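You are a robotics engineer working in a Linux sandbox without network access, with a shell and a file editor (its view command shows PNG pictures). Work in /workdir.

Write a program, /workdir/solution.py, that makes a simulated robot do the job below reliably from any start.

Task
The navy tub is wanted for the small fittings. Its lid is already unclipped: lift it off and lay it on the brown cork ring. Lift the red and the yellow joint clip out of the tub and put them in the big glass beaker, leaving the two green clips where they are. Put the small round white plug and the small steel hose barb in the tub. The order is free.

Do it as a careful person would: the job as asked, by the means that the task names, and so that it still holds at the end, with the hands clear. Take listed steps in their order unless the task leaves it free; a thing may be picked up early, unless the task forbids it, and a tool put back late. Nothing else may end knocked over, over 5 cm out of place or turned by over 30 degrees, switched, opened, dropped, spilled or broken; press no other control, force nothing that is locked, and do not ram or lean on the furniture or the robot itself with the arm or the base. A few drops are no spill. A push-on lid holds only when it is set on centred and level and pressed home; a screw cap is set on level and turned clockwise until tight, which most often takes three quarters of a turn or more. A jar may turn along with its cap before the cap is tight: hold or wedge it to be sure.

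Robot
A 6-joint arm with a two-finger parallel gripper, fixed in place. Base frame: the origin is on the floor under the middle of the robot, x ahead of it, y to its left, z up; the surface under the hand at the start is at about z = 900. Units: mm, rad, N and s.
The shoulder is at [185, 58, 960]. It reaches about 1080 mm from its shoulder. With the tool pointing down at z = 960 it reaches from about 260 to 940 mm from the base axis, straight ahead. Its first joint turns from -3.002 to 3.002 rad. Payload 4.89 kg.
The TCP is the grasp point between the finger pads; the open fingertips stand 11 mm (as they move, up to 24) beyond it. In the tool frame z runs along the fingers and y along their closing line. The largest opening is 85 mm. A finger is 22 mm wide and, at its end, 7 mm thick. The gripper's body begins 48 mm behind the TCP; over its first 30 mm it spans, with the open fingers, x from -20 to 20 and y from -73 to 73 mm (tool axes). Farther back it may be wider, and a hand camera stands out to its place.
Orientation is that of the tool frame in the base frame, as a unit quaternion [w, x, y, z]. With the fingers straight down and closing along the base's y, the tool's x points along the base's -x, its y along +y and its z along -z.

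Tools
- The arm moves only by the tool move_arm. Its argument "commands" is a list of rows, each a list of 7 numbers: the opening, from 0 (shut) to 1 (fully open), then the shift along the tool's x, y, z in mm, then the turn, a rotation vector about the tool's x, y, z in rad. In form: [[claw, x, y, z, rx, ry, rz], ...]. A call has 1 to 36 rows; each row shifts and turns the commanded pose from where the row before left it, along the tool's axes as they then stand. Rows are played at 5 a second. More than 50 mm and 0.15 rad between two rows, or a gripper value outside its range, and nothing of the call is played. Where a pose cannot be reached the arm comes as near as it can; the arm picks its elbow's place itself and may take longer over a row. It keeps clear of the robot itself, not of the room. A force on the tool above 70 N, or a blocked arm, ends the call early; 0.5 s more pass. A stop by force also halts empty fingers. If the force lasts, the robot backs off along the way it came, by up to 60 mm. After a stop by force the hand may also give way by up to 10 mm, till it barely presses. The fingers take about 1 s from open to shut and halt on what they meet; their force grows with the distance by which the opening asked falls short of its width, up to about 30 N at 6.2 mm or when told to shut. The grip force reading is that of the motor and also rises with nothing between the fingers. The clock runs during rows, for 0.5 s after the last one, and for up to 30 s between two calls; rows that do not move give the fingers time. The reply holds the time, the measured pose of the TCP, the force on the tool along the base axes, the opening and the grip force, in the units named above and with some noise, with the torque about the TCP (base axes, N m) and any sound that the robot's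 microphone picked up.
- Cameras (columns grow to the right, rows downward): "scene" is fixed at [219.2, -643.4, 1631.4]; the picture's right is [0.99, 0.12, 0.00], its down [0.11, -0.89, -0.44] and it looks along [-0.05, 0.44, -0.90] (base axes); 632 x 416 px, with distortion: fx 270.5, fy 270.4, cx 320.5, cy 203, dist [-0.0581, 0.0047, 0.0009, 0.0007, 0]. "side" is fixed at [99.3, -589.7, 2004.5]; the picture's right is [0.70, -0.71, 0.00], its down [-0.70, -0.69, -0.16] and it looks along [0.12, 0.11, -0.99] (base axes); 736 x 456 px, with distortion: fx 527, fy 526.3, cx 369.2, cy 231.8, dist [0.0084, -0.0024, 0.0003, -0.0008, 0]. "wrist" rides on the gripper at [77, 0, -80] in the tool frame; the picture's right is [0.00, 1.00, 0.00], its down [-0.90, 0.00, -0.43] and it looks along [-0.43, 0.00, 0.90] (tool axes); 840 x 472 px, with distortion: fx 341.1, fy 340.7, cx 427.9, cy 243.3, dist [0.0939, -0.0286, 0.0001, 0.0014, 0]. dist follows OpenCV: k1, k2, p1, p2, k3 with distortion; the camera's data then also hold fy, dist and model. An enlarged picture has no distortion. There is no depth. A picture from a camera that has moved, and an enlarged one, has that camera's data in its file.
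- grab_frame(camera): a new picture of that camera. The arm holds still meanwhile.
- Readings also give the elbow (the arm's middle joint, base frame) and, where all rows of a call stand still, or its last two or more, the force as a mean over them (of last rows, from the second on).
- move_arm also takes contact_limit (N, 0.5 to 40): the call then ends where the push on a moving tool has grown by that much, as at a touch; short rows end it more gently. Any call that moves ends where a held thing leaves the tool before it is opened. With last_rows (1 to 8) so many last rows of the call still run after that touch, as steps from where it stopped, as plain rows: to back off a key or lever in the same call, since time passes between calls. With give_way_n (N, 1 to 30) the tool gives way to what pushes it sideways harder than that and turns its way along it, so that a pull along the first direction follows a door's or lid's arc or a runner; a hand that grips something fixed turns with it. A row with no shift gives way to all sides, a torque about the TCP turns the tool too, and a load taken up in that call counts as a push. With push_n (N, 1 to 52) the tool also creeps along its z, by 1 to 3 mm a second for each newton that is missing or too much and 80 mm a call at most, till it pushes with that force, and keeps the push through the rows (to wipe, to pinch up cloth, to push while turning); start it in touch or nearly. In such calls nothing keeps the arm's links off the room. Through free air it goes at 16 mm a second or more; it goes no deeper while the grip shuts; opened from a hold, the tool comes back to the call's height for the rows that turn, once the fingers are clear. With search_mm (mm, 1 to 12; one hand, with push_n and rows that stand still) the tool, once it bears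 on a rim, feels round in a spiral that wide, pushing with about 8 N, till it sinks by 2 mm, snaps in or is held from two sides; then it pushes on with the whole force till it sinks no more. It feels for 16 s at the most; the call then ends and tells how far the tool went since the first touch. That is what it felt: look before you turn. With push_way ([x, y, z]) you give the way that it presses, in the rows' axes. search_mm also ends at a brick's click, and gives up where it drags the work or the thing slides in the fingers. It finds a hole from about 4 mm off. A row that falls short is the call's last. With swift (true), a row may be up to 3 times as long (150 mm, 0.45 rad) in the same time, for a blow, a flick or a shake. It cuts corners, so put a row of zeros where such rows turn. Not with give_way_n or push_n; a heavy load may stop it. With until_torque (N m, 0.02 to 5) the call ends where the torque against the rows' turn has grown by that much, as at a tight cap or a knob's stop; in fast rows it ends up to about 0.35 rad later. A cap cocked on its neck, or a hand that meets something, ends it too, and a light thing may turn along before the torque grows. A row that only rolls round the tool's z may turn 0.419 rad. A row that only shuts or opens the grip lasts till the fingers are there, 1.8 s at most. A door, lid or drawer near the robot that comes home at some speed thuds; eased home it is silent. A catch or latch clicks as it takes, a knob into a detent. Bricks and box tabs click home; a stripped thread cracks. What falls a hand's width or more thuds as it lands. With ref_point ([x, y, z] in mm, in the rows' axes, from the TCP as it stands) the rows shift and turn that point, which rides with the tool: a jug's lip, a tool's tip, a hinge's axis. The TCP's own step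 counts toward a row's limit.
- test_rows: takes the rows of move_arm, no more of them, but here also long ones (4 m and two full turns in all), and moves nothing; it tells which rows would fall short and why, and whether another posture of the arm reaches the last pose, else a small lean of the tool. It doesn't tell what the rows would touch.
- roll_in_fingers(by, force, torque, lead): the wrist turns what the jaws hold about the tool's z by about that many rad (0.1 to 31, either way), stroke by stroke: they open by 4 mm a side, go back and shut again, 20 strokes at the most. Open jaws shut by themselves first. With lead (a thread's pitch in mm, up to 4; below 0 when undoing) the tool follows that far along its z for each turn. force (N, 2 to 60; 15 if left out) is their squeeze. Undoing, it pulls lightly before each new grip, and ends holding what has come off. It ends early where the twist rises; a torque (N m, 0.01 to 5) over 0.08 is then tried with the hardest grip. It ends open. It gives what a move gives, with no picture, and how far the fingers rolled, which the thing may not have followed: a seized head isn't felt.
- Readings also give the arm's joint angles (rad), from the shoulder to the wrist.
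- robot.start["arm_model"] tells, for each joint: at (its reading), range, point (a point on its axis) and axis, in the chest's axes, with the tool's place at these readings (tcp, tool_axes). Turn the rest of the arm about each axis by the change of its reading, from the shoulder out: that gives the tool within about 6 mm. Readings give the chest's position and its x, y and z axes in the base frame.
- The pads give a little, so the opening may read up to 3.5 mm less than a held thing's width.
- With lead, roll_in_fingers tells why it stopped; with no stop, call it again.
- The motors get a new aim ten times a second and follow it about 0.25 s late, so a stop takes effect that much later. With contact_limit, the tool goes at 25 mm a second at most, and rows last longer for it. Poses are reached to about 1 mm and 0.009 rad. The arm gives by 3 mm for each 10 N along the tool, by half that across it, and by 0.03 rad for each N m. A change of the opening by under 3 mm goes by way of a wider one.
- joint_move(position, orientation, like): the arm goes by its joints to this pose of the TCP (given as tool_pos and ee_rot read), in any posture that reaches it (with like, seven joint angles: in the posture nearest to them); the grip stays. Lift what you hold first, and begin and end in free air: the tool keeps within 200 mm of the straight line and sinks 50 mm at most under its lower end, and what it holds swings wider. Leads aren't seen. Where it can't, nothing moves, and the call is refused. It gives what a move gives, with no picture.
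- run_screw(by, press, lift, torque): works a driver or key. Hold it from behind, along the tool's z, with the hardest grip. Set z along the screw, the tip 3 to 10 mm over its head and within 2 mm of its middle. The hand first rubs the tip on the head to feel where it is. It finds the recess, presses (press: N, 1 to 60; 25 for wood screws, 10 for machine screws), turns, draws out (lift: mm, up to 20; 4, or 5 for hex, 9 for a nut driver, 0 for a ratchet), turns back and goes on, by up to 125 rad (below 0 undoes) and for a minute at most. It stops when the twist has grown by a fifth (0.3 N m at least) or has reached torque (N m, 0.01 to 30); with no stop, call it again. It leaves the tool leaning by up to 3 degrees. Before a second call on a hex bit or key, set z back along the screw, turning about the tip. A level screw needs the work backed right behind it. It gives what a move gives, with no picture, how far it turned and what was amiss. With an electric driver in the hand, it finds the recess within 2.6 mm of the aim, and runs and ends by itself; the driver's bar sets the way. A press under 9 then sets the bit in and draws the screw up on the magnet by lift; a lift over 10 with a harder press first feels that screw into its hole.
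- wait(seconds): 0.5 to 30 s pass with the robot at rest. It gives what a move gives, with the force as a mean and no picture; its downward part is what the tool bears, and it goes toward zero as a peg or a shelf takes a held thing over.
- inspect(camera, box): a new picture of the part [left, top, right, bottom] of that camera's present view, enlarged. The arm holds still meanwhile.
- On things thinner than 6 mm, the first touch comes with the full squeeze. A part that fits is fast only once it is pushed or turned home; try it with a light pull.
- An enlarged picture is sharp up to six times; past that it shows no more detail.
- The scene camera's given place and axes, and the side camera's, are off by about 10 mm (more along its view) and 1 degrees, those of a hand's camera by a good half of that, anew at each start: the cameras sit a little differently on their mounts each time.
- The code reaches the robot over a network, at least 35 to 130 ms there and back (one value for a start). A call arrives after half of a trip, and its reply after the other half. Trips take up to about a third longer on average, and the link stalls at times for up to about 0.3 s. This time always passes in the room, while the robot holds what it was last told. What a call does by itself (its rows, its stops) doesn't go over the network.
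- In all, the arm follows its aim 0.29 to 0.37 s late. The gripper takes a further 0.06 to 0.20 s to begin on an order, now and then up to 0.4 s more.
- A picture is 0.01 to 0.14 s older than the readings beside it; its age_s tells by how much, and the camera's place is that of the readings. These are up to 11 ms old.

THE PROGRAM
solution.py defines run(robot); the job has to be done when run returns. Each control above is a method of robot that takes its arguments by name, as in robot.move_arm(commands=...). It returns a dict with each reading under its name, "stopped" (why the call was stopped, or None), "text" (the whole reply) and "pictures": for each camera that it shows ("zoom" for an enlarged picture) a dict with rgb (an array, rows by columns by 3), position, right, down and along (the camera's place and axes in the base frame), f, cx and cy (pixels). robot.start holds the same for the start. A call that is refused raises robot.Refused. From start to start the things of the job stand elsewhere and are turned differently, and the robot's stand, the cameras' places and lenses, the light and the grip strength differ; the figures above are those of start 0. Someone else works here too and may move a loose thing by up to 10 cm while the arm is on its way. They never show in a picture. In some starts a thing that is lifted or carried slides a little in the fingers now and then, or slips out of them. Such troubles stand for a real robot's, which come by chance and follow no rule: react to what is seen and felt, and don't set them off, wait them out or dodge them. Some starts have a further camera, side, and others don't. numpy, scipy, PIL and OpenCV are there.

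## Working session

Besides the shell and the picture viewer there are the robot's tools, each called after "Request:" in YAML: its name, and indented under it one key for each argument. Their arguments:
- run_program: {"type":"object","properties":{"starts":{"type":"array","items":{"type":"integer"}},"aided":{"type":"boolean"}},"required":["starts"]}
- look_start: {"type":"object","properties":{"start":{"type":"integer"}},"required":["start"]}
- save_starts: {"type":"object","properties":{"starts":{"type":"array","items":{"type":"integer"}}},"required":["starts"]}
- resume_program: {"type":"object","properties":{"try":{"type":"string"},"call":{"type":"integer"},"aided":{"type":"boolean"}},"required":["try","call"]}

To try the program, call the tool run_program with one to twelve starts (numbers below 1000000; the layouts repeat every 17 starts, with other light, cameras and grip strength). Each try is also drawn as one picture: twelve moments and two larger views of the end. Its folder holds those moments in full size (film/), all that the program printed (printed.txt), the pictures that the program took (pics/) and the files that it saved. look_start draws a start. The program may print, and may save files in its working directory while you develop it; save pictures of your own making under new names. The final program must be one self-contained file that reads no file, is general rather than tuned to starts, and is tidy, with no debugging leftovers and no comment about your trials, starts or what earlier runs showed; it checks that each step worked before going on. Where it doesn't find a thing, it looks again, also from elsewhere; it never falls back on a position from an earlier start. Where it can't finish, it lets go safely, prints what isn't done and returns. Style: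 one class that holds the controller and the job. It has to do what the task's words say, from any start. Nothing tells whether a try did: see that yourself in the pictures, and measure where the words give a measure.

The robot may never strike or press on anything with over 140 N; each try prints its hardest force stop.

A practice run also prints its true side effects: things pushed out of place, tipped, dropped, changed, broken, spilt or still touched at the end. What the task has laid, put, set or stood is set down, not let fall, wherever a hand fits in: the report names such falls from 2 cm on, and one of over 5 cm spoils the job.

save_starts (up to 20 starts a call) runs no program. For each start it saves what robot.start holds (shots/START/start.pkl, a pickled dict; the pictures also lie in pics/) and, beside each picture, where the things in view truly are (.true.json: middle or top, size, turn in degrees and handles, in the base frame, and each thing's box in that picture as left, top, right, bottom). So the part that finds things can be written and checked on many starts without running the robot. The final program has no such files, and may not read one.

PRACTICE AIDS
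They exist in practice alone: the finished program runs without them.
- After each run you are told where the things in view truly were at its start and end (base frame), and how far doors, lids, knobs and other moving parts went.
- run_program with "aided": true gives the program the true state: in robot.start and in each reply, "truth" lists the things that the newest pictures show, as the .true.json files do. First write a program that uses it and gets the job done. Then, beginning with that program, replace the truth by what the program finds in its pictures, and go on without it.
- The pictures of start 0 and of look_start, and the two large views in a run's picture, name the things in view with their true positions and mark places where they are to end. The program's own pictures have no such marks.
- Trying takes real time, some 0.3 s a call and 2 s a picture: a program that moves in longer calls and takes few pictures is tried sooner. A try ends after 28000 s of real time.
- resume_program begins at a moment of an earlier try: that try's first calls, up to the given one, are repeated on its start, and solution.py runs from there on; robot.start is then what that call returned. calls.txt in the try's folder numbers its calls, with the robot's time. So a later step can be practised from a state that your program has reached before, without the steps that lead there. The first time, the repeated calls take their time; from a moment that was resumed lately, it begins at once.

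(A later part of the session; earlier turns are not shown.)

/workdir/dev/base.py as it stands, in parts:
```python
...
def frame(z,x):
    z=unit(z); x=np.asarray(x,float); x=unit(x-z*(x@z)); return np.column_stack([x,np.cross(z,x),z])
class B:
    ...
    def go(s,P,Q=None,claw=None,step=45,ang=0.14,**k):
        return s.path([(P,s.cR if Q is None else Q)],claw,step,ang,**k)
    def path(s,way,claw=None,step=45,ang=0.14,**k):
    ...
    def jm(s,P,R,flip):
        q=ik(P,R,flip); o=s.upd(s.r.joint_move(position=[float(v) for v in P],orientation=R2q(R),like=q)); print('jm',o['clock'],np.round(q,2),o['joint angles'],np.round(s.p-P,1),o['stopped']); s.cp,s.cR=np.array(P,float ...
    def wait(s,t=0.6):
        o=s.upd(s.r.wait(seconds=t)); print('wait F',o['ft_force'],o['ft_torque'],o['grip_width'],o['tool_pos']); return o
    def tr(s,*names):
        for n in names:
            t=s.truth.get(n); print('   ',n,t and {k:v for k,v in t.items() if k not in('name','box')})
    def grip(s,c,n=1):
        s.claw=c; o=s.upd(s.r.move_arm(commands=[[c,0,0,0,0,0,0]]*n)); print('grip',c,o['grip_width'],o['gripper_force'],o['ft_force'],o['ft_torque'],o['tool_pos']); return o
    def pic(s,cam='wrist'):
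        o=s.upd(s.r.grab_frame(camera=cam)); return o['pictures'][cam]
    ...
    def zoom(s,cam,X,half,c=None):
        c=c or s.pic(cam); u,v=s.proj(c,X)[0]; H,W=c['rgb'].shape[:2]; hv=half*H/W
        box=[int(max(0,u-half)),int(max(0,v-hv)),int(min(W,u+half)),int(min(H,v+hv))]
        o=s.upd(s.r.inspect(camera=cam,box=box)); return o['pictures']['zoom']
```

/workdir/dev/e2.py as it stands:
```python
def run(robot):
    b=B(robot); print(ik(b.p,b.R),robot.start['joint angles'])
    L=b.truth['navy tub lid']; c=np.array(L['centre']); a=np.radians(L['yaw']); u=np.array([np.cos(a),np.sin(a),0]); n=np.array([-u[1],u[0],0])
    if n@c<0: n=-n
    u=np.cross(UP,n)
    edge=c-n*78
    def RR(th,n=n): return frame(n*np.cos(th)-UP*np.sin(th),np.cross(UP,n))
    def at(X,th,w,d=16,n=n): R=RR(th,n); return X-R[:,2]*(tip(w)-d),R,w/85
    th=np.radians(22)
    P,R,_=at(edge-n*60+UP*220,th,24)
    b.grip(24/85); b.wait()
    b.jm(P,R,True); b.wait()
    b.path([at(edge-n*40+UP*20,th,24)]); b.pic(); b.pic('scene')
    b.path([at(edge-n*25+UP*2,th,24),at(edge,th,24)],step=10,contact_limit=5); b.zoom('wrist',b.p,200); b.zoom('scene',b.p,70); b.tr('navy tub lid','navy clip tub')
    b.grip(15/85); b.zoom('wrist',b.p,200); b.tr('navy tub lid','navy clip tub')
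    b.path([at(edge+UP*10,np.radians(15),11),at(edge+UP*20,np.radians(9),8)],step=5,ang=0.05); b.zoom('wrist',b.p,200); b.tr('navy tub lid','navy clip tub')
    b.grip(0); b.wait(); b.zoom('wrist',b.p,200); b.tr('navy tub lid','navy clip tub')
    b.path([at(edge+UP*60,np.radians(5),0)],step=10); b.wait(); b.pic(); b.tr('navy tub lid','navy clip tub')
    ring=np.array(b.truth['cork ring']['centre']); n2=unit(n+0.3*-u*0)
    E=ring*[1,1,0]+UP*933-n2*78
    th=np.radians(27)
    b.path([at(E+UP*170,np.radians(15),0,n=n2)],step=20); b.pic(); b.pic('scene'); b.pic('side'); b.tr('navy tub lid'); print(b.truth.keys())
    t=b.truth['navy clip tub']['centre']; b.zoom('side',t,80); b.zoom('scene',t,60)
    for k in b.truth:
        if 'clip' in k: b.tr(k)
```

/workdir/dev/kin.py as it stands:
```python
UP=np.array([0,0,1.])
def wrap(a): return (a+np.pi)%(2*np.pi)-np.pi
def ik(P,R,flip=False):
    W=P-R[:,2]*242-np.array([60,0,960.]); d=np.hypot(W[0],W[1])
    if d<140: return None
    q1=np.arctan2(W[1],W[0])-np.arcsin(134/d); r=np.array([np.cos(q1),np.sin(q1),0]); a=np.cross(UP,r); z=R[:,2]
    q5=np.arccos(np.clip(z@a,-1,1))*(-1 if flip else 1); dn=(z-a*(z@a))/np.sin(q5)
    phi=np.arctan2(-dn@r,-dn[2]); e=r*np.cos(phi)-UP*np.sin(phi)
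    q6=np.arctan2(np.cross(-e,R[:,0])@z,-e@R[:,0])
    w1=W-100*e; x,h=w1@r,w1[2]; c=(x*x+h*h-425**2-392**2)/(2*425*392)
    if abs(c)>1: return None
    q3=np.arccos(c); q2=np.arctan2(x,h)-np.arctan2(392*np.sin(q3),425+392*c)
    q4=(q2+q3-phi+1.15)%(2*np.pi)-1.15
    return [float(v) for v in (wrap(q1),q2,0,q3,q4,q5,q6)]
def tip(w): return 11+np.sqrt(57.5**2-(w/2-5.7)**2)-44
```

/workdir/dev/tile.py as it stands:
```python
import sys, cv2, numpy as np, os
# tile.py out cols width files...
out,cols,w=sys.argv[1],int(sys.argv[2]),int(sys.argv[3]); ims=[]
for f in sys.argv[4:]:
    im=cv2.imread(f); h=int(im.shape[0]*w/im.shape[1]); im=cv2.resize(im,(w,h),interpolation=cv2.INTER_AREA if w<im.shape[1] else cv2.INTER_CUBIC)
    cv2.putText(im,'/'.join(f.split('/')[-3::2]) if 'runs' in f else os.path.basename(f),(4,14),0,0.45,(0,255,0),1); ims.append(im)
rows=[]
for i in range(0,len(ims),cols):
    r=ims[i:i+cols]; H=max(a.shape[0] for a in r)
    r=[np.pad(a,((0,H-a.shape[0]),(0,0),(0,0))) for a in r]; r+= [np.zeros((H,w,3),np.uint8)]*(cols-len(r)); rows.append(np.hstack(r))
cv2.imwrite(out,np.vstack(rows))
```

Request:
run_program:
  starts: [2]
  aided: true

```text
start 2: the program ran to its end; ended at 26 s after 33 calls; force stops 0; side effects: none; picture: runs/004_start2/film.png
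truly, at the start (base frame, mm): navy tub lid middle [809.0, -15.0, 943.0], turned -90.0 degrees; cork ring middle [564.0, -49.0, 915.0], turned 28.0 degrees; big beaker middle [369.0, -202.0, 960.0], turned -33.0 degrees; white blanking plug middle [360.0, -17.0, 910.0], turned 51.0 degrees; navy clip tub middle [830.0, -13.0, 920.0], turned -87.0 degrees; steel hose barb middle [328.0, -104.0, 913.0], turned -112.0 degrees; hose flange clamp wing nut middle [695.0, -384.0, 1460.0], turned to -0.0 degrees (shut 0.0, open 180.0)
truly, at the end (base frame, mm): navy tub lid middle [816.0, -16.0, 943.0], turned -90.0 degrees; cork ring middle [574.0, -52.0, 915.0], turned 31.0 degrees; big beaker middle [369.0, -202.0, 960.0], turned -33.0 degrees; white blanking plug middle [360.0, -17.0, 910.0], turned 51.0 degrees; navy clip tub middle [830.0, -13.0, 920.0], turned -87.0 degrees; steel hose barb middle [328.0, -104.0, 913.0], turned -112.0 degrees; marker pen middle [590.0, 180.0, 909.0], turned -65.0 degrees; yellow vent valve middle [705.0, 253.0, 1259.0], turned to 0.0 degrees (shut 0.0, open 90.0); blue shop towel middle [713.0, -378.0, 900.0], its own corners [[590.0, -290.0, 901.0], [596.0, -475.0, 900.0], [836.0, -466.0, 900.0], [830.0, -282.0, 900.0]], 100% lying open
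truly, parts that move: hose flange clamp wing nut turns from 0 (shut) to 180 (open) degrees: -0 at the start, -0 to -0 on the way, -0 at the end; yellow vent valve turns from 0 (shut) to 90 (open) degrees: 0 at the start, 0 to 0 on the way, 0 at the end; red vacuum valve turns from 0 (shut) to 90 (open) degrees: 0 at the start, 0 to 0 on the way, 0 at the end; black joint clamp turns from 0 (shut) to 100 (open) degrees: 0 at the start, 0 to 0 on the way, 0 at the end
[0.8, 0.5, -0.3] [-0.01, -0.03, 0.01] [686.3, -15.4, 964.6]
    navy tub lid {'centre': [809.0, -15.0, 943.0], 'size': [211.0, 156.0, 6.0], 'yaw': -90.0, 'tilt': 0, 'foot_top_z': [940.0, 946.0]}
    navy clip tub {'centre': [830.0, -13.0, 920.0], 'size': [207.0, 152.0, 40.0], 'yaw': -87.0, 'tilt': 0, 'foot_top_z': [900.0, 940.0]}
t 16.2 go [722.6 -15.  964.3] err [-1.6  0.  -0.8] ang [-0.002 -0.007  0.004] F [-0.1, 0.1, -0.2] T [-0.01, 0.0, 0.02] w 7.9 gf 0.0 q [-0.354, 0.307, 0.0, 2.009, 0.579, -1.227, -1.627]
    navy tub lid {'centre': [816.0, -16.0, 943.0], 'size': [211.0, 156.0, 6.0], 'yaw': -90.0, 'tilt': 0, 'foot_top_z': [940.0, 946.0]}
    navy clip tub {'centre': [830.0, -13.0, 920.0], 'size': [207.0, 152.0, 40.0], 'yaw': -87.0, 'tilt': 0, 'foot_top_z': [900.0, 940.0]}
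grip 0 0.0 27.8 [0.5, 0.5, -0.3] [-0.01, 0.0, 0.0] [721.0, -14.6, 963.8]
wait F [-0.3, -0.4, 0.8] [-0.01, 0.02, -0.01] 0.0 [721.0, -14.6, 963.8]
    navy tub lid {'centre': [816.0, -16.0, 943.0], 'size': [211.0, 156.0, 6.0], 'yaw': -90.0, 'tilt': 0, 'foot_top_z': [940.0, 946.0]}
    navy clip tub {'centre': [830.0, -13.0, 920.0], 'size': [207.0, 152.0, 40.0], 'yaw': -87.0, 'tilt': 0, 'foot_top_z': [900.0, 940.0]}
t 20.6 go [ 722.8  -15.  1003.7] err [-1.2  0.1  0.5] ang [-0.003 -0.004  0.006] F [-0.6, -0.1, 0.5] T [0.01, 0.02, -0.02] w 0.0 gf 27.9 q [-0.356, 0.248, 0.0, 2.007, 0.592, -1.222, -1.597]
wait F [-0.6, 0.7, 0.4] [0.02, 0.03, -0.01] 0.0 [721.7, -14.9, 1004.0]
    navy tub lid {'centre': [816.0, -16.0, 943.0], 'size': [211.0, 156.0, 6.0], 'yaw': -90.0, 'tilt': 0, 'foot_top_z': [940.0, 946.0]}
    navy clip tub {'centre': [830.0, -13.0, 920.0], 'size': [207.0, 152.0, 40.0], 'yaw': -87.0, 'tilt': 0, 'foot_top_z': [900.0, 940.0]}
t 25.2 go [ 488.1  -52.  1105.1] err [-2.1  0.4 -2.9] ang [-0.004 -0.006  0.006] F [-0.3, -0.2, -1.0] T [-0.01, -0.01, 0.02] w 0.0 gf 27.5 q [-0.995, -0.471, 0.0, 2.26, -0.232, -0.63, -1.936]
    navy tub lid {'centre': [816.0, -16.0, 943.0], 'size': [211.0, 156.0, 6.0], 'yaw': -90.0, 'tilt': 0, 'foot_top_z': [940.0, 946.0]}
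dict_keys(['navy tub lid', 'cork ring', 'big beaker', 'white blanking plug', 'navy clip tub', 'steel hose barb', 'hose flange clamp wing nut', 'yellow vent valve', 'marker pen', 'red vacuum valve', 'glass-fibre rope', 'black joint clamp', 'blue shop towel', 'used paper wipe', 'receiving flask'])
    navy clip tub {'centre': [830.0, -13.0, 920.0], 'size': [207.0, 152.0, 40.0], 'yaw': -87.0, 'tilt': 0, 'foot_top_z': [900.0, 940.0]}
```

```bash
cd /workdir; head -14 runs/004_start2/printed.txt | cut -c1-260; ls runs/004_start2/pics | grep png | tr '\n' ' '; cd runs/004_start2/pics; python3 /workdir/dev/tile.py /workdir/dev/t.png 2 700 $(ls *zoom.png | head -4)
```

```text
[-1.0401656984329568, -0.3121005719989402, 0.0, 1.365967676280162, 1.0538671042812218, 1.5707963267948966, -1.0401656984329568] [-1.04, -0.312, 0.0, 1.367, 1.054, 1.571, -1.04]
grip 0.2823529411764706 24.7 0.1 [0.6, -0.3, -0.2] [0.0, 0.02, -0.01] [332.8, -199.8, 1316.2]
wait F [0.7, 0.1, -0.3] [-0.05, -0.06, -0.01] 24.7 [332.8, -199.8, 1316.1]
jm 6.9 [-0.4   0.01  0.    1.65 -0.32 -1.2  -1.73] [-0.401, 0.01, 0.0, 1.653, -0.319, -1.197, -1.731] [-0.   0.4  0.1] None
wait F [0.1, 0.1, 0.0] [-0.04, -0.01, -0.02] 24.7 [663.3, -15.1, 1166.3]
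t 9.9 go [683.4 -15.  966.1] err [ 2.5 -0.5 -0.1] ang [-0.004  0.004 -0.003] F [-0.1, -0.2, 0.4] T [0.03, -0.03, -0.01] w 24.7 gf 0.1 q [-0.38, 0.232, 0.0, 1.953, 0.208, -1.215, -1.721]
STOP stopped in row 2: the force on the tool changed by as much as was asked; the commanded pose now lies on the row's line, as far along as the tool got
t 11.3 go [723.4 -15.  946.1] err [-37.2  -0.3  18.4] ang [ 0.005  0.002 -0.004] F [0.0, 0.1, -0.1] T [0.01, 0.02, -0.01] w 24.7 gf 0.1 q [-0.379, 0.236, 0.0, 1.948, 0.197, -1.218, -1.724]
    navy tub lid {'centre': [809.0, -15.0, 943.0], 'size': [211.0, 156.0, 6.0], 'yaw': -90.0, 'tilt': 0, 'foot_top_z': [940.0, 946.0]}
    navy clip tub {'centre': [830.0, -13.0, 920.0], 'size': [207.0, 152.0, 40.0], 'yaw': -87.0, 'tilt': 0, 'foot_top_z': [900.0, 940.0]}
grip 0.17647058823529413 15.4 0.0 [0.8, 0.5, -0.3] [-0.01, -0.03, 0.01] [686.3, -15.4, 964.6]
    navy tub lid {'centre': [809.0, -15.0, 943.0], 'size': [211.0, 156.0, 6.0], 'yaw': -90.0, 'tilt': 0, 'foot_top_z': [940.0, 946.0]}
    navy clip tub {'centre': [830.0, -13.0, 920.0], 'size': [207.0, 152.0, 40.0], 'yaw': -87.0, 'tilt': 0, 'foot_top_z': [900.0, 940.0]}
t 16.2 go [722.6 -15.  964.3] err [-1.6  0.  -0.8] ang [-0.002 -0.007  0.004] F [-0.1, 0.1, -0.2] T [-0.01, 0.0, 0.02] w 7.9 gf 0.0 q [-0.354, 0.307, 0.0, 2.009, 0.579, -1.227, -1.627]
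000_scene.png 000_side.png 000_wrist.png 007_wrist.png 008_scene.png 010_wrist.png 011_zoom.png 012_scene.png 013_zoom.png 015_wrist.png 016_zoom.png 018_wrist.png 019_zoom.png 023_wrist.png 024_zoom.png 027_wrist.png 030_wrist.png 031_scene.png 032_side.png 033_side.png 034_zoom.png 035_scene.png 036_zoom.png 
```

View /workdir/dev/t.png

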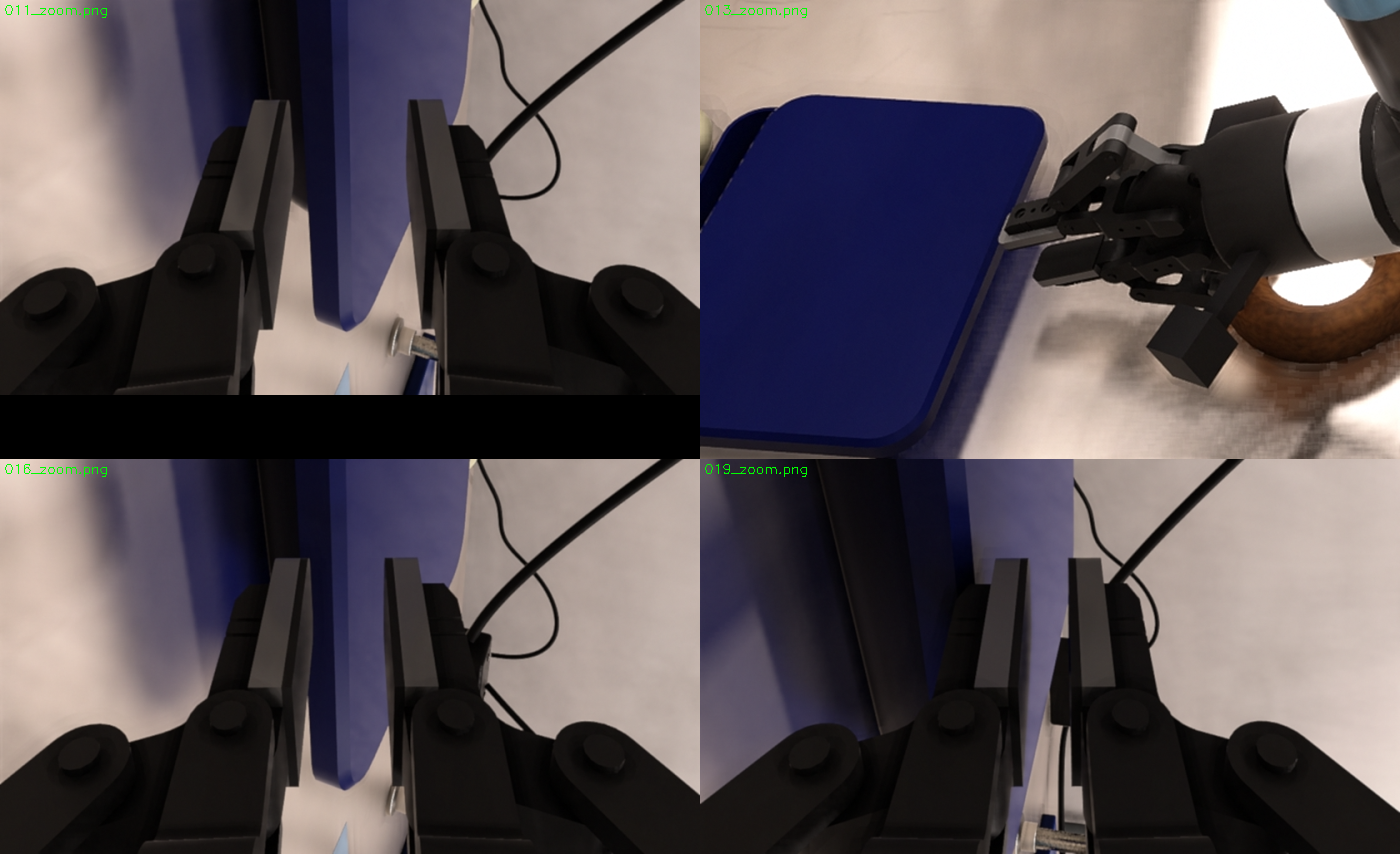

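```bash
cd /workdir; sed -i 's/    edge=c-n\*78$/    edge=c-n*78+u*45/; s/E=ring\*\[1,1,0\]+UP\*933-n2\*78/E=ring*[1,1,0]+UP*933-n2*78+u*45/' dev/e2.py; cat dev/base.py dev/kin.py dev/e2.py > solution.py
```

```text
(no output)
```

Request:
run_program:
  starts: [2]
  aided: true

```text
start 2: the program ran to its end; ended at 28 s after 33 calls; force stops 0; side effects: navy tub/cap is still touched; picture: runs/005_start2/film.png
truly, at the start (base frame, mm): navy tub lid middle [809.0, -15.0, 943.0], turned -90.0 degrees; cork ring middle [564.0, -49.0, 915.0], turned 28.0 degrees; big beaker middle [369.0, -202.0, 960.0], turned -33.0 degrees; white blanking plug middle [360.0, -17.0, 910.0], turned 51.0 degrees; navy clip tub middle [830.0, -13.0, 920.0], turned -87.0 degrees; steel hose barb middle [328.0, -104.0, 913.0], turned -112.0 degrees; hose flange clamp wing nut middle [695.0, -384.0, 1460.0], turned to -0.0 degrees (shut 0.0, open 180.0)
truly, at the end (base frame, mm): navy tub lid middle [567.0, -48.0, 1080.0], turned -89.0 degrees; cork ring middle [564.0, -49.0, 915.0], turned 28.0 degrees; joint clip middle [848.0, -32.0, 913.0], turned 50.0 degrees; big beaker middle [369.0, -202.0, 960.0], turned -33.0 degrees; joint clip middle [811.0, 9.0, 913.0], turned -20.0 degrees; white blanking plug middle [360.0, -17.0, 910.0], turned 51.0 degrees; navy clip tub middle [830.0, -13.0, 920.0], turned -87.0 degrees; steel hose barb middle [328.0, -104.0, 913.0], turned -112.0 degrees; marker pen middle [590.0, 180.0, 909.0], turned -65.0 degrees; yellow vent valve middle [705.0, 253.0, 1259.0], turned to 0.0 degrees (shut 0.0, open 90.0); joint clip middle [808.0, -74.0, 913.0], turned 120.0 degrees; joint clip middle [852.0, 47.0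, 913.0], turned -90.0 degrees; red vacuum valve middle [756.0, 300.0, 1268.0], turned to 0.0 degrees (shut 0.0, open 90.0)
truly, parts that move: hose flange clamp wing nut turns from 0 (shut) to 180 (open) degrees: -0 at the start, -0 to -0 on the way, -0 at the end; yellow vent valve turns from 0 (shut) to 90 (open) degrees: 0 at the start, 0 to 0 on the way, 0 at the end; red vacuum valve turns from 0 (shut) to 90 (open) degrees: 0 at the start, 0 to 0 on the way, 0 at the end
943.0], 'size': [211.0, 156.0, 6.0], 'yaw': -90.0, 'tilt': 0, 'foot_top_z': [940.0, 946.0]}
    navy clip tub {'centre': [830.0, -13.0, 920.0], 'size': [207.0, 152.0, 40.0], 'yaw': -87.0, 'tilt': 0, 'foot_top_z': [900.0, 940.0]}
t 17.2 go [722.6  30.  964.3] err [-0.  -0.5 -1.1] ang [-0.     0.001  0.001] F [0.1, 0.7, -0.3] T [0.03, 0.0, 0.01] w 7.2 gf 0.2 q [-0.253, 0.311, 0.0, 2.002, 0.581, -1.319, -1.609]
    navy tub lid {'centre': [808.0, -18.0, 951.0], 'size': [211.0, 156.0, 6.0], 'yaw': -92.0, 'tilt': 11, 'foot_top_z': [927.0, 975.0]}
    navy clip tub {'centre': [830.0, -13.0, 920.0], 'size': [207.0, 152.0, 40.0], 'yaw': -87.0, 'tilt': 0, 'foot_top_z': [900.0, 940.0]}
grip 0 6.1 33.6 [-0.7, 0.0, 0.5] [-0.08, -0.17, 0.01] [722.6, 29.6, 963.4]
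wait F [-0.2, -0.1, 1.0] [-0.12, -0.14, 0.02] 6.1 [722.6, 29.6, 963.4]
    navy tub lid {'centre': [807.0, -19.0, 952.0], 'size': [211.0, 156.0, 6.0], 'yaw': -92.0, 'tilt': 8, 'foot_top_z': [938.0, 966.0]}
    navy clip tub {'centre': [830.0, -13.0, 920.0], 'size': [207.0, 152.0, 40.0], 'yaw': -87.0, 'tilt': 0, 'foot_top_z': [900.0, 940.0]}
t 22.0 go [ 722.8   30.  1003.7] err [ 0.6 -0.3  0.3] ang [-0.001  0.002 -0.002] F [1.4, 0.3, 0.6] T [0.0, 0.01, 0.02] w 5.7 gf 33.5 q [-0.253, 0.251, 0.0, 2.0, 0.592, -1.316, -1.595]
wait F [0.6, -0.8, -0.9] [0.02, 0.06, 0.02] 5.7 [723.4, 29.6, 1004.0]
    navy tub lid {'centre': [809.0, -18.0, 997.0], 'size': [211.0, 156.0, 6.0], 'yaw': -92.0, 'tilt': 4, 'foot_top_z': [988.0, 1007.0]}
    navy clip tub {'centre': [830.0, -13.0, 920.0], 'size': [207.0, 152.0, 40.0], 'yaw': -87.0, 'tilt': 0, 'foot_top_z': [900.0, 940.0]}
t 26.9 go [ 478.1   -4.  1105.1] err [ 0.7  0.7 -1.8] ang [-0.003 -0.001 -0.004] F [0.0, -0.5, -0.8] T [0.01, -0.01, -0.01] w 5.7 gf 33.0 q [-0.827, -0.553, 0.0, 2.286, -0.211, -0.78, -1.845]
    navy tub lid {'centre': [566.0, -48.0, 1080.0], 'size': [211.0, 156.0, 6.0], 'yaw': -89.0, 'tilt': 15, 'foot_top_z': [1057.0, 1103.0]}
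dict_keys(['navy tub lid', 'cork ring', 'big beaker', 'white blanking plug', 'navy clip tub', 'steel hose barb', 'hose flange clamp wing nut', 'yellow vent valve', 'red vacuum valve', 'marker pen', 'glass-fibre rope', 'used paper wipe', 'blue shop towel', 'joint clip'])
    navy clip tub {'centre': [830.0, -13.0, 920.0], 'size': [207.0, 152.0, 40.0], 'yaw': -87.0, 'tilt': 0, 'foot_top_z': [900.0, 940.0]}
    joint clip {'centre': [852.0, 47.0, 913.0], 'size': [32.0, 30.0, 18.0], 'yaw': -90.0, 'tilt': 0, 'foot_top_z': [904.0, 922.0]}
```

```bash
cd /workdir; head -16 runs/005_start2/printed.txt | cut -c1-260 | tail -12; cd runs/005_start2/pics; python3 /workdir/dev/tile.py /workdir/dev/t.png 2 700 $(ls *zoom.png | tail -4)
```

```text
wait F [0.1, 0.1, 0.0] [-0.04, -0.01, -0.02] 24.7 [663.5, 30.4, 1165.9]
t 9.8 go [683.4  30.  966.1] err [ 1.4 -0.9 -0.2] ang [-0.004  0.     0.002] F [0.2, 0.7, -0.4] T [0.0, -0.01, 0.02] w 24.7 gf 0.1 q [-0.269, 0.229, 0.0, 1.958, 0.223, -1.319, -1.67]
t 12.7 go [723.4  30.  946.1] err [ 0.6 -0.5  0.4] ang [-0.004  0.     0.002] F [0.1, 0.4, -0.1] T [-0.04, 0.03, -0.03] w 24.7 gf 0.0 q [-0.243, 0.339, 0.0, 1.864, 0.241, -1.344, -1.662]
    navy tub lid {'centre': [809.0, -15.0, 943.0], 'size': [211.0, 156.0, 6.0], 'yaw': -90.0, 'tilt': 0, 'foot_top_z': [940.0, 946.0]}
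    navy clip tub {'centre': [830.0, -13.0, 920.0], 'size': [207.0, 152.0, 40.0], 'yaw': -87.0, 'tilt': 0, 'foot_top_z': [900.0, 940.0]}
grip 0.17647058823529413 15.9 1.1 [0.9, -0.1, 2.1] [0.03, -0.03, 0.01] [724.1, 29.4, 946.9]
    navy tub lid {'centre': [809.0, -15.0, 943.0], 'size': [211.0, 156.0, 6.0], 'yaw': -90.0, 'tilt': 0, 'foot_top_z': [940.0, 946.0]}
    navy clip tub {'centre': [830.0, -13.0, 920.0], 'size': [207.0, 152.0, 40.0], 'yaw': -87.0, 'tilt': 0, 'foot_top_z': [900.0, 940.0]}
t 17.2 go [722.6  30.  964.3] err [-0.  -0.5 -1.1] ang [-0.     0.001  0.001] F [0.1, 0.7, -0.3] T [0.03, 0.0, 0.01] w 7.2 gf 0.2 q [-0.253, 0.311, 0.0, 2.002, 0.581, -1.319, -1.609]
    navy tub lid {'centre': [808.0, -18.0, 951.0], 'size': [211.0, 156.0, 6.0], 'yaw': -92.0, 'tilt': 11, 'foot_top_z': [927.0, 975.0]}
    navy clip tub {'centre': [830.0, -13.0, 920.0], 'size': [207.0, 152.0, 40.0], 'yaw': -87.0, 'tilt': 0, 'foot_top_z': [900.0, 940.0]}
grip 0 6.1 33.6 [-0.7, 0.0, 0.5] [-0.08, -0.17, 0.01] [722.6, 29.6, 963.4]
```

View /workdir/dev/t.png

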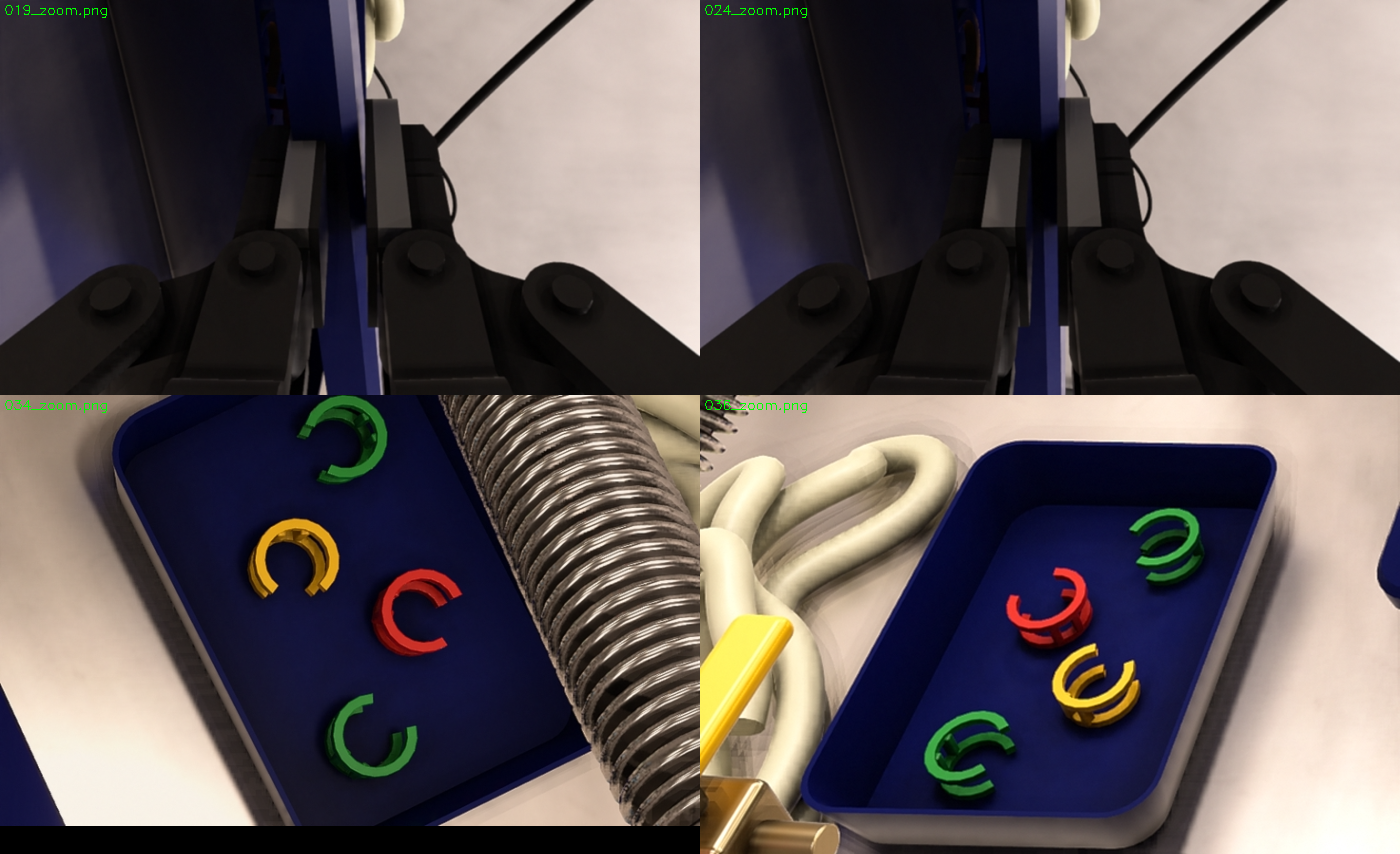

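```bash
cd /workdir
cat > dev/e3.py <<'E'
def run(robot):
    b=B(robot); u=np.array([0,1.,0]); n=np.array([1.,0,0]); 
    def RR(th,n=n): return frame(n*np.cos(th)-UP*np.sin(th),np.cross(UP,n))
    def at(X,th,w,d=16,n=n,c=None): R=RR(th,n); return X-R[:,2]*(tip(w)-d)+(RR(th,n)[:,1]*np.sign(RR(th,n)[2,1]))*w/2,R,(w/85 if c is None else c)
    b.claw=0; b.pic('scene')
    ring=np.array([564,-49,930.]); 
    def E(a): return ring+n*56-(n*np.cos(a)-UP*np.sin(a))*134+u*45
    a=np.radians(14)
    b.path([at(E(a)+UP*10,a,6,c=0)],step=15); b.path([at(E(a),a,6,c=0)],step=3); b.wait(); b.pic('scene'); b.tr('navy tub lid')
    b.path([at(E(a),a,10),at(E(a*.66),np.radians(19),15),at(E(a*.33),np.radians(24),20),at(E(0),np.radians(28),24),at(E(0)-UP*3,np.radians(30),24)],step=3,ang=0.03); b.wait(); b.pic('scene'); b.zoom('wrist',b.p,200); b.tr('navy tub lid')
    b.path([at(E(0)-UP*3-n*20,np.radians(30),24),at(E(0)+UP*20-n*45,np.radians(30),24)],step=8); b.pic('scene'); b.tr('navy tub lid')
    b.path([at(E(0)+UP*200-n*0,np.radians(30),24)])
    def D(yaw): return frame(-UP,[-np.cos(yaw),-np.sin(yaw),0])
    b.jm(np.array([600,-20,1150.]),D(0),False)
    b.grip(1)
    b.go(np.array([780,-13,1060.]),D(0)); b.pic(); b.zoom('wrist',[830,-13,910],170)
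    for c,yaw,dz in (([848,-32,0],50-90,0),([811,9,0],-20+90,22)):
        c=np.array(c,float); R=D(np.radians(yaw))
        b.go(c+UP*1000,R,claw=44/85,step=30); b.pic()
        b.go(c+UP*(912+tip(32)),R,step=10); b.grip(0); b.zoom('wrist',b.p,200)
        b.go(c+UP*1080,R,step=20); 
        k=np.array([369,-202,0.]); R=D(-0.5)
        b.go(k+UP*1080,R); b.pic(); b.go(k+UP*(1020+20-dz*2.5),R,step=5,contact_limit=3); b.zoom('scene',b.p,60); b.zoom('side',b.p,60)
        o=b.grip(38/85,3); print(o['text']); b.go(k+UP*1080,R,step=10); b.pic()
    for c,h in (([360,-17,0],20),([328,-104,0],26)):
        c=np.array(c,float); R=D(0)
        b.go(c+UP*1080,R,claw=1);b.go(c+UP*1000,R,claw=1); b.zoom('wrist',c+UP*912,60)
        b.go(c+UP*(905+tip(24)),R,claw=45/85,step=10); b.grip(0); b.zoom('wrist',b.p,200)
        b.go(c+UP*1000,R,step=20)
        k=np.array([850,-32 if h==20 else 5,0.]) if h==20 else np.array([808,9,0.])
        b.go(k+UP*1000,R); b.go(k+UP*(909+tip(24)),R,step=5,contact_limit=3); b.grip(40/85,2); b.go(k+UP*1000,R,step=10); b.zoom('wrist',k+UP*912,150)
E
cat dev/base.py dev/kin.py dev/e3.py > solution.py; tail -8 runs/005_start2/calls.txt
```

```text
26 26.9 s move_arm
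27 27.1 s grab_frame
28 27.2 s grab_frame
29 27.3 s grab_frame
30 27.5 s grab_frame
31 27.6 s inspect
32 27.8 s grab_frame
33 27.9 s inspect
```

Request:
resume_program:
  try: "005_start2"
  call: 26
  aided: true

```text
start 2: the program ran to its end; ended at 130 s after 83 calls; force stops 0; side effects: none; picture: runs/006_start2/film.png
truly, at the start (base frame, mm): navy tub lid middle [809.0, -15.0, 943.0], turned -90.0 degrees; cork ring middle [564.0, -49.0, 915.0], turned 28.0 degrees; big beaker middle [369.0, -202.0, 960.0], turned -33.0 degrees; white blanking plug middle [360.0, -17.0, 910.0], turned 51.0 degrees; navy clip tub middle [830.0, -13.0, 920.0], turned -87.0 degrees; steel hose barb middle [328.0, -104.0, 913.0], turned -112.0 degrees; hose flange clamp wing nut middle [695.0, -384.0, 1460.0], turned to -0.0 degrees (shut 0.0, open 180.0)
truly, at the end (base frame, mm): navy tub lid middle [570.0, -49.0, 933.0], turned -89.0 degrees; joint clip middle [848.0, -32.0, 913.0], turned 50.0 degrees; big beaker middle [358.0, -277.0, 960.0], turned -32.0 degrees; white blanking plug middle [851.0, -31.0, 932.0], turned 51.0 degrees; navy clip tub middle [830.0, -13.0, 920.0], turned -87.0 degrees; steel hose barb middle [807.0, 10.0, 917.0], turned -119.0 degrees; joint clip middle [852.0, 47.0, 913.0], turned -90.0 degrees; joint clip middle [808.0, -74.0, 913.0], turned 120.0 degrees; glass-fibre rope middle [982.0, 23.0, 920.0]; marker pen middle [590.0, 180.0, 909.0], turned -65.0 degrees; yellow vent valve middle [705.0, 253.0, 1259.0], turned to 0.0 degrees (shut 0.0, open 90.0); used paper wipe middle [663.0, 360.0, 911.0], its own corners [[690.0, 409.0, 900.0], [707.0, 393.0, 914.0], [634.0, 316.0, 927.0], [617.0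, 328.0, 900.0]], 34% lying open; red vacuum valve middle [756.0, 300.0, 1268.0], turned to 0.0 degrees (shut 0.0, open 90.0); controller cord middle [1168.0, -127.0, 1111.0]; blue shop towel middle [713.0, -378.0, 900.0], its own corners [[590.0, -290.0, 901.0], [596.0, -475.0, 900.0], [836.0, -466.0, 900.0], [830.0, -282.0, 900.0]], 100% lying open
truly, parts that move: hose flange clamp wing nut turns from 0 (shut) to 180 (open) degrees: -0 at the start, -0 to -0 on the way, -0 at the end; yellow vent valve turns from 0 (shut) to 90 (open) degrees: 0 at the start, 0 to 0 on the way, 0 at the end; red vacuum valve turns from 0 (shut) to 90 (open) degrees: 0 at the start, 0 to 0 on the way, 0 at the end; black joint clamp turns from 0 (shut) to 100 (open) degrees: 0 at the start, 0 to 0 on the way, 0 at the end; joint clamp lock screw turns from 0 (shut) to 180 (open) degrees: 0 at the start, 0 to 0 on the way, 0 at the end
2, -0.2] T [0.0, 0.01, 0.0] w 26.8 gf 35.3 q [-0.52, -0.527, 0.0, 2.318, 1.789, 1.573, -0.518]
t 100.8 go [ 850.  -32. 1000.] err [-0.4  0.5  0.2] ang [0.    0.002 0.   ] F [-0.3, 0.7, -0.4] T [0.0, 0.01, 0.01] w 26.8 gf 34.8 q [-0.209, 0.745, 0.0, 0.901, 1.646, 1.571, -0.209]
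STOP stopped in row 12: the force on the tool changed by as much as was asked; the commanded pose now lies on the row's line, as far along as the tool got
t 103.9 go [850.  -32.  933.2] err [-1.   0.9 17.9] ang [0.    0.002 0.   ] F [0.0, 0.0, 1.0] T [0.01, 0.0, 0.02] w 26.8 gf 34.8 q [-0.209, 0.763, 0.0, 0.997, 1.759, 1.571, -0.209]
grip 0.47058823529411764 40.5 0.1 [0.6, -0.7, -0.5] [-0.03, 0.03, 0.0] [849.9, -31.0, 951.1]
t 107.1 go [ 850.  -32. 1000.] err [ 0.1 -1.1 -0.7] ang [0.    0.002 0.   ] F [0.3, 0.5, 0.9] T [0.0, 0.03, -0.01] w 40.5 gf 0.1 q [-0.211, 0.747, 0.0, 0.901, 1.646, 1.571, -0.211]
t 110.7 go [ 328. -104. 1080.] err [ 1.1 -0.1 -0.2] ang [0. 0. 0.] F [-0.8, -0.5, -0.8] T [0.01, -0.02, 0.02] w 85.5 gf 0.0 q [-0.852, -0.59, 0.0, 2.14, 1.55, 1.571, -0.852]
t 111.8 go [ 328. -104. 1000.] err [ 1.4 -3.5 -0.7] ang [-0.002  0.006  0.   ] F [-0.2, -0.1, -0.2] T [-0.02, -0.03, 0.0] w 85.5 gf 0.0 q [-0.859, -0.559, 0.0, 2.332, 1.768, 1.573, -0.857]
t 114.4 go [ 328.  -104.   929.2] err [ 0.9 -1.5 -0.4] ang [0.    0.004 0.   ] F [-0.6, -0.7, 0.2] T [-0.01, -0.05, 0.01] w 45.1 gf 0.1 q [-0.855, -0.487, 0.0, 2.491, 2.002, 1.573, -0.853]
grip 0 18.0 35.4 [-0.3, -0.2, 0.0] [-0.01, -0.03, -0.01] [328.9, -105.5, 928.9]
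t 117.9 go [ 328. -104. 1000.] err [ 0.9 -2.1  1. ] ang [0.    0.004 0.   ] F [1.5, 0.6, -0.2] T [-0.01, 0.03, 0.0] w 18.0 gf 34.5 q [-0.857, -0.565, 0.0, 2.33, 1.763, 1.573, -0.855]
t 121.7 go [ 808.    9. 1000.] err [-2.2 -2.3 -1. ] ang [0.    0.002 0.   ] F [-0.1, -0.4, -0.1] T [-0.02, 0.01, 0.01] w 18.0 gf 34.2 q [-0.171, 0.621, 0.0, 1.114, 1.733, 1.571, -0.171]
STOP stopped in row 14: the force on the tool changed by as much as was asked; the commanded pose now lies on the row's line, as far along as the tool got
t 125.5 go [808.    9.  933.2] err [-0.6 -1.3  0.7] ang [0.    0.002 0.   ] F [-1.1, 0.0, 0.3] T [0.01, 0.0, -0.01] w 18.0 gf 34.7 q [-0.169, 0.665, 0.0, 1.213, 1.876, 1.571, -0.169]
grip 0.47058823529411764 40.1 0.0 [0.5, 0.1, -0.5] [0.02, 0.01, 0.0] [807.5, 8.7, 932.8]
t 130.1 go [ 808.    9. 1000.] err [-0.2  0.9 -0.3] ang [0.    0.002 0.   ] F [-0.4, 0.1, 0.0] T [0.02, -0.01, -0.01] w 40.1 gf 0.1 q [-0.168, 0.627, 0.0, 1.103, 1.728, 1.571, -0.166]
```

```bash
cd /workdir; head -42 runs/006_start2/printed.txt | cut -c1-200 | sed 's/ q \[.*//; s/ang [^F]*//'; cd runs/006_start2/pics;  ls *.png | tr '\n' ' '
```

```text
t 29.6 go [482.5  -4.  977.4] err [-1.4  0.5  1.3] F [-0.2, -0.2, 0.5] T [0.01, 0.01, 0.0] w 5.6 gf 33.0
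t 31.1 go [482.5  -4.  967.4] err [-1.5  0.4  1. ] F [-0.2, 0.1, -0.2] T [0.02, 0.04, 0.0] w 5.6 gf 33.2
wait F [0.2, -0.1, -0.5] [0.01, 0.03, 0.0] 5.6 [481.0, -3.6, 968.5]
    navy tub lid {'centre': [569.0, -48.0, 946.0], 'size': [211.0, 156.0, 6.0], 'yaw': -89.0, 'tilt': 14, 'foot_top_z': [923.0, 969.0]}
t 35.8 go [484.9  -4.  941.5] err [-1.3 -0.6  1.4] F [-0.5, -0.4, -0.5] T [0.03, 0.01, 0.0] w 24.1 gf 0.0
wait F [0.7, -0.7, 0.0] [0.01, -0.01, 0.03] 24.1 [483.6, -4.5, 943.0]
    navy tub lid {'centre': [570.0, -49.0, 933.0], 'size': [211.0, 156.0, 6.0], 'yaw': -89.0, 'tilt': 0, 'foot_top_z': [930.0, 936.0]}
t 39.8 go [439.9  -4.  964.5] err [-0.6 -0.4  1.8] F [0.4, 0.2, 0.8] T [0.02, -0.01, 0.02] w 24.1 gf 0.1
    navy tub lid {'centre': [570.0, -49.0, 933.0], 'size': [211.0, 156.0, 6.0], 'yaw': -89.0, 'tilt': 0, 'foot_top_z': [930.0, 936.0]}
t 41.7 go [ 484.9   -4.  1144.5] err [-2.1 -0.6  2.8] F [0.1, 0.2, 0.2] T [-0.02, 0.0, -0.02] w 24.1 gf 0.0
jm 45.4 [-0.29  0.07  0.    1.48  1.55  1.57 -0.29] [-0.288, 0.077, 0.0, 1.473, 1.546, 1.571, -0.288] [0.1 0.2 0. ] None
grip 1 85.1 0.1 [-0.2, 0.4, 0.3] [-0.01, 0.0, -0.01] [600.2, -19.8, 1150.0]
STOP stopped in row 4: the arm was blocked (hand on something outside); the commanded pose is now the measured one
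t 49.2 go [ 780.  -13. 1060.] err [-137.7   -0.5   63.8] F [0.1, -0.3, -0.1] T [-0.01, 0.06, 0.01] w 85.1 gf 0.2
STOP stopped in row 3: the arm was blocked (hand on something outside); the commanded pose is now the measured one
t 51.5 go [ 848.  -32. 1000.] err [-205.2   20.7  116.1] F [0.9, 0.4, 0.8] T [-0.01, -0.02, 0.01] w 44.4 gf 0.1
STOP stopped in row 4: the arm was blocked (hand on something outside); the commanded pose is now the measured one
t 53.8 go [848.  -32.  935.6] err [-200.5   22.3  168.4] F [-0.4, 0.3, 0.0] T [-0.02, 0.01, -0.01] w 44.4 gf 0.0
grip 0 0.1 26.5 [0.6, 0.7, 0.0] [-0.01, -0.01, -0.02] [647.4, -9.7, 1104.3]
STOP stopped in row 3: the arm was blocked (hand on something outside); the commanded pose is now the measured one
t 57.7 go [ 848.  -32. 1080.] err [-200.9   24.6   22.5] F [0.4, 0.3, 0.7] T [-0.01, 0.0, -0.01] w 0.1 gf 26.9
t 60.0 go [ 369. -202. 1080.] err [0.3 1.1 2.4] F [-0.6, 0.3, -0.2] T [0.03, -0.04, 0.01] w 0.1 gf 26.9
t 62.5 go [ 369. -202. 1040.] err [-0.3  0.6  1.1] F [0.0, 0.6, 0.3] T [0.01, 0.0, 0.03] w 0.1 gf 26.3
grip 0.4470588235294118 37.9 0.2 [-0.5, 0.6, 1.9] [-0.04, 0.0, 0.0] [368.5, -201.1, 1041.7]
clock: 65.0
tool_pos: [368.5, -201.1, 1041.7]
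ee_rot: [0.0, 0.248, 0.969, 0.0]
ft_force: [-0.5, 0.6, 1.9]
mean force: [0.12, 0.18, 1.06]
ft_torque: [-0.04, 0.0, 0.0]
grip_width: 37.9
gripper_force: 0.2
joint angles: [-0.949, -0.339, 0.0, 2.108, 1.768, 1.571, -0.45]
elbow: [-17.3, 119.2, 1361.2]
joints allow a turn about the tool's z of: [3.491, -2.618]
chest position: [-0.0, -0.0, 960.0]
chest axes: [[1.0, 0.0, 0.0], [0.0, 1.0, 0.0], [0.0, 0.0, 1.0]]
hardest press of base, trunk or arm so far: 79 N
stops so far: 4
t 66.5 go [ 369. -202. 1080.] err [-0.3  0.1 -0.3] F [-0.2, 0.0, -0.5] T [-0.02, -0.06, 0.02] w 37.9 gf 0.1
t 70.8 go [ 811.    9. 1000.] err [ 0.1  0.6 -0.3] F [0.9, 0.7, -0.3] T [-0.01, -0.01, -0.01] w 43.7 gf 0.1
t 73.0 go [811.    9.  935.6] err [0.8 0.  0.2] F [0.1, 0.1, 0.3] T [0.0, 0.01, 0.0] w 43.7 gf 0.0
032_scene.png 037_scene.png 040_scene.png 041_wrist.png 042_zoom.png 044_scene.png 050_wrist.png 051_wrist.png 052_zoom.png 055_wrist.png 058_wrist.png 059_zoom.png 063_wrist.png 065_scene.png 066_zoom.png 067_side.png 068_zoom.png 071_wrist.png 074_wrist.png 077_wrist.png 078_zoom.png 082_wrist.png 085_scene.png 086_zoom.png 087_side.png 088_zoom.png 091_wrist.png 095_wrist.png 096_zoom.png 100_wrist.png 101_zoom.png 108_wrist.png 109_zoom.png 113_wrist.png 114_zoom.png 117_wrist.png 118_zoom.png 126_wrist.png 127_zoom.png 
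```

```bash
cd /workdir; sed -n 43,56p runs/006_start2/printed.txt | cut -c1-200 | sed 's/ q \[.*//; s/ang [^F]*//'; cd runs/006_start2/pics;  python3 /workdir/dev/tile.py /workdir/dev/t.png 3 560 044_scene.png 050_wrist.png 063_wrist.png 066_zoom.png 074_wrist.png 078_zoom.png 082_wrist.png 086_zoom.png 091_wrist.png 096_zoom.png 114_zoom.png 127_zoom.png
```

```text
grip 0 32.1 34.3 [0.3, -0.5, 0.6] [0.01, -0.02, 0.02] [811.8, 9.0, 936.0]
STOP stopped in row 8: the arm was blocked; the commanded pose is now the measured one
t 76.8 go [ 811.    9. 1080.] err [  0.   -0.4 -40.4] F [-0.5, 0.4, -1.3] T [0.01, 0.01, 0.02] w 32.1 gf 34.4
t 80.1 go [ 369. -202. 1080.] err [-1.5  0.3  0.5] F [0.9, -0.1, -0.4] T [-0.01, 0.04, 0.0] w 30.8 gf 35.1
STOP stopped in row 17: the force on the tool changed by as much as was asked; the commanded pose now lies on the row's line, as far along as the tool got
t 84.3 go [ 369. -202.  985.] err [-0.5  0.8 19.6] F [-0.2, -0.3, 0.0] T [-0.01, 0.0, -0.02] w 30.8 gf 34.8
grip 0.4470588235294118 37.4 0.1 [-0.8, -0.2, -0.2] [0.02, -0.03, -0.04] [367.7, -201.2, 1004.8]
clock: 86.3
tool_pos: [367.7, -201.2, 1004.8]
ee_rot: [0.0, 0.249, 0.969, -0.001]
ft_force: [-0.8, -0.2, -0.2]
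mean force: [-0.06, -0.21, 0.07]
ft_torque: [0.02, -0.03, -0.04]
grip_width: 37.4
```

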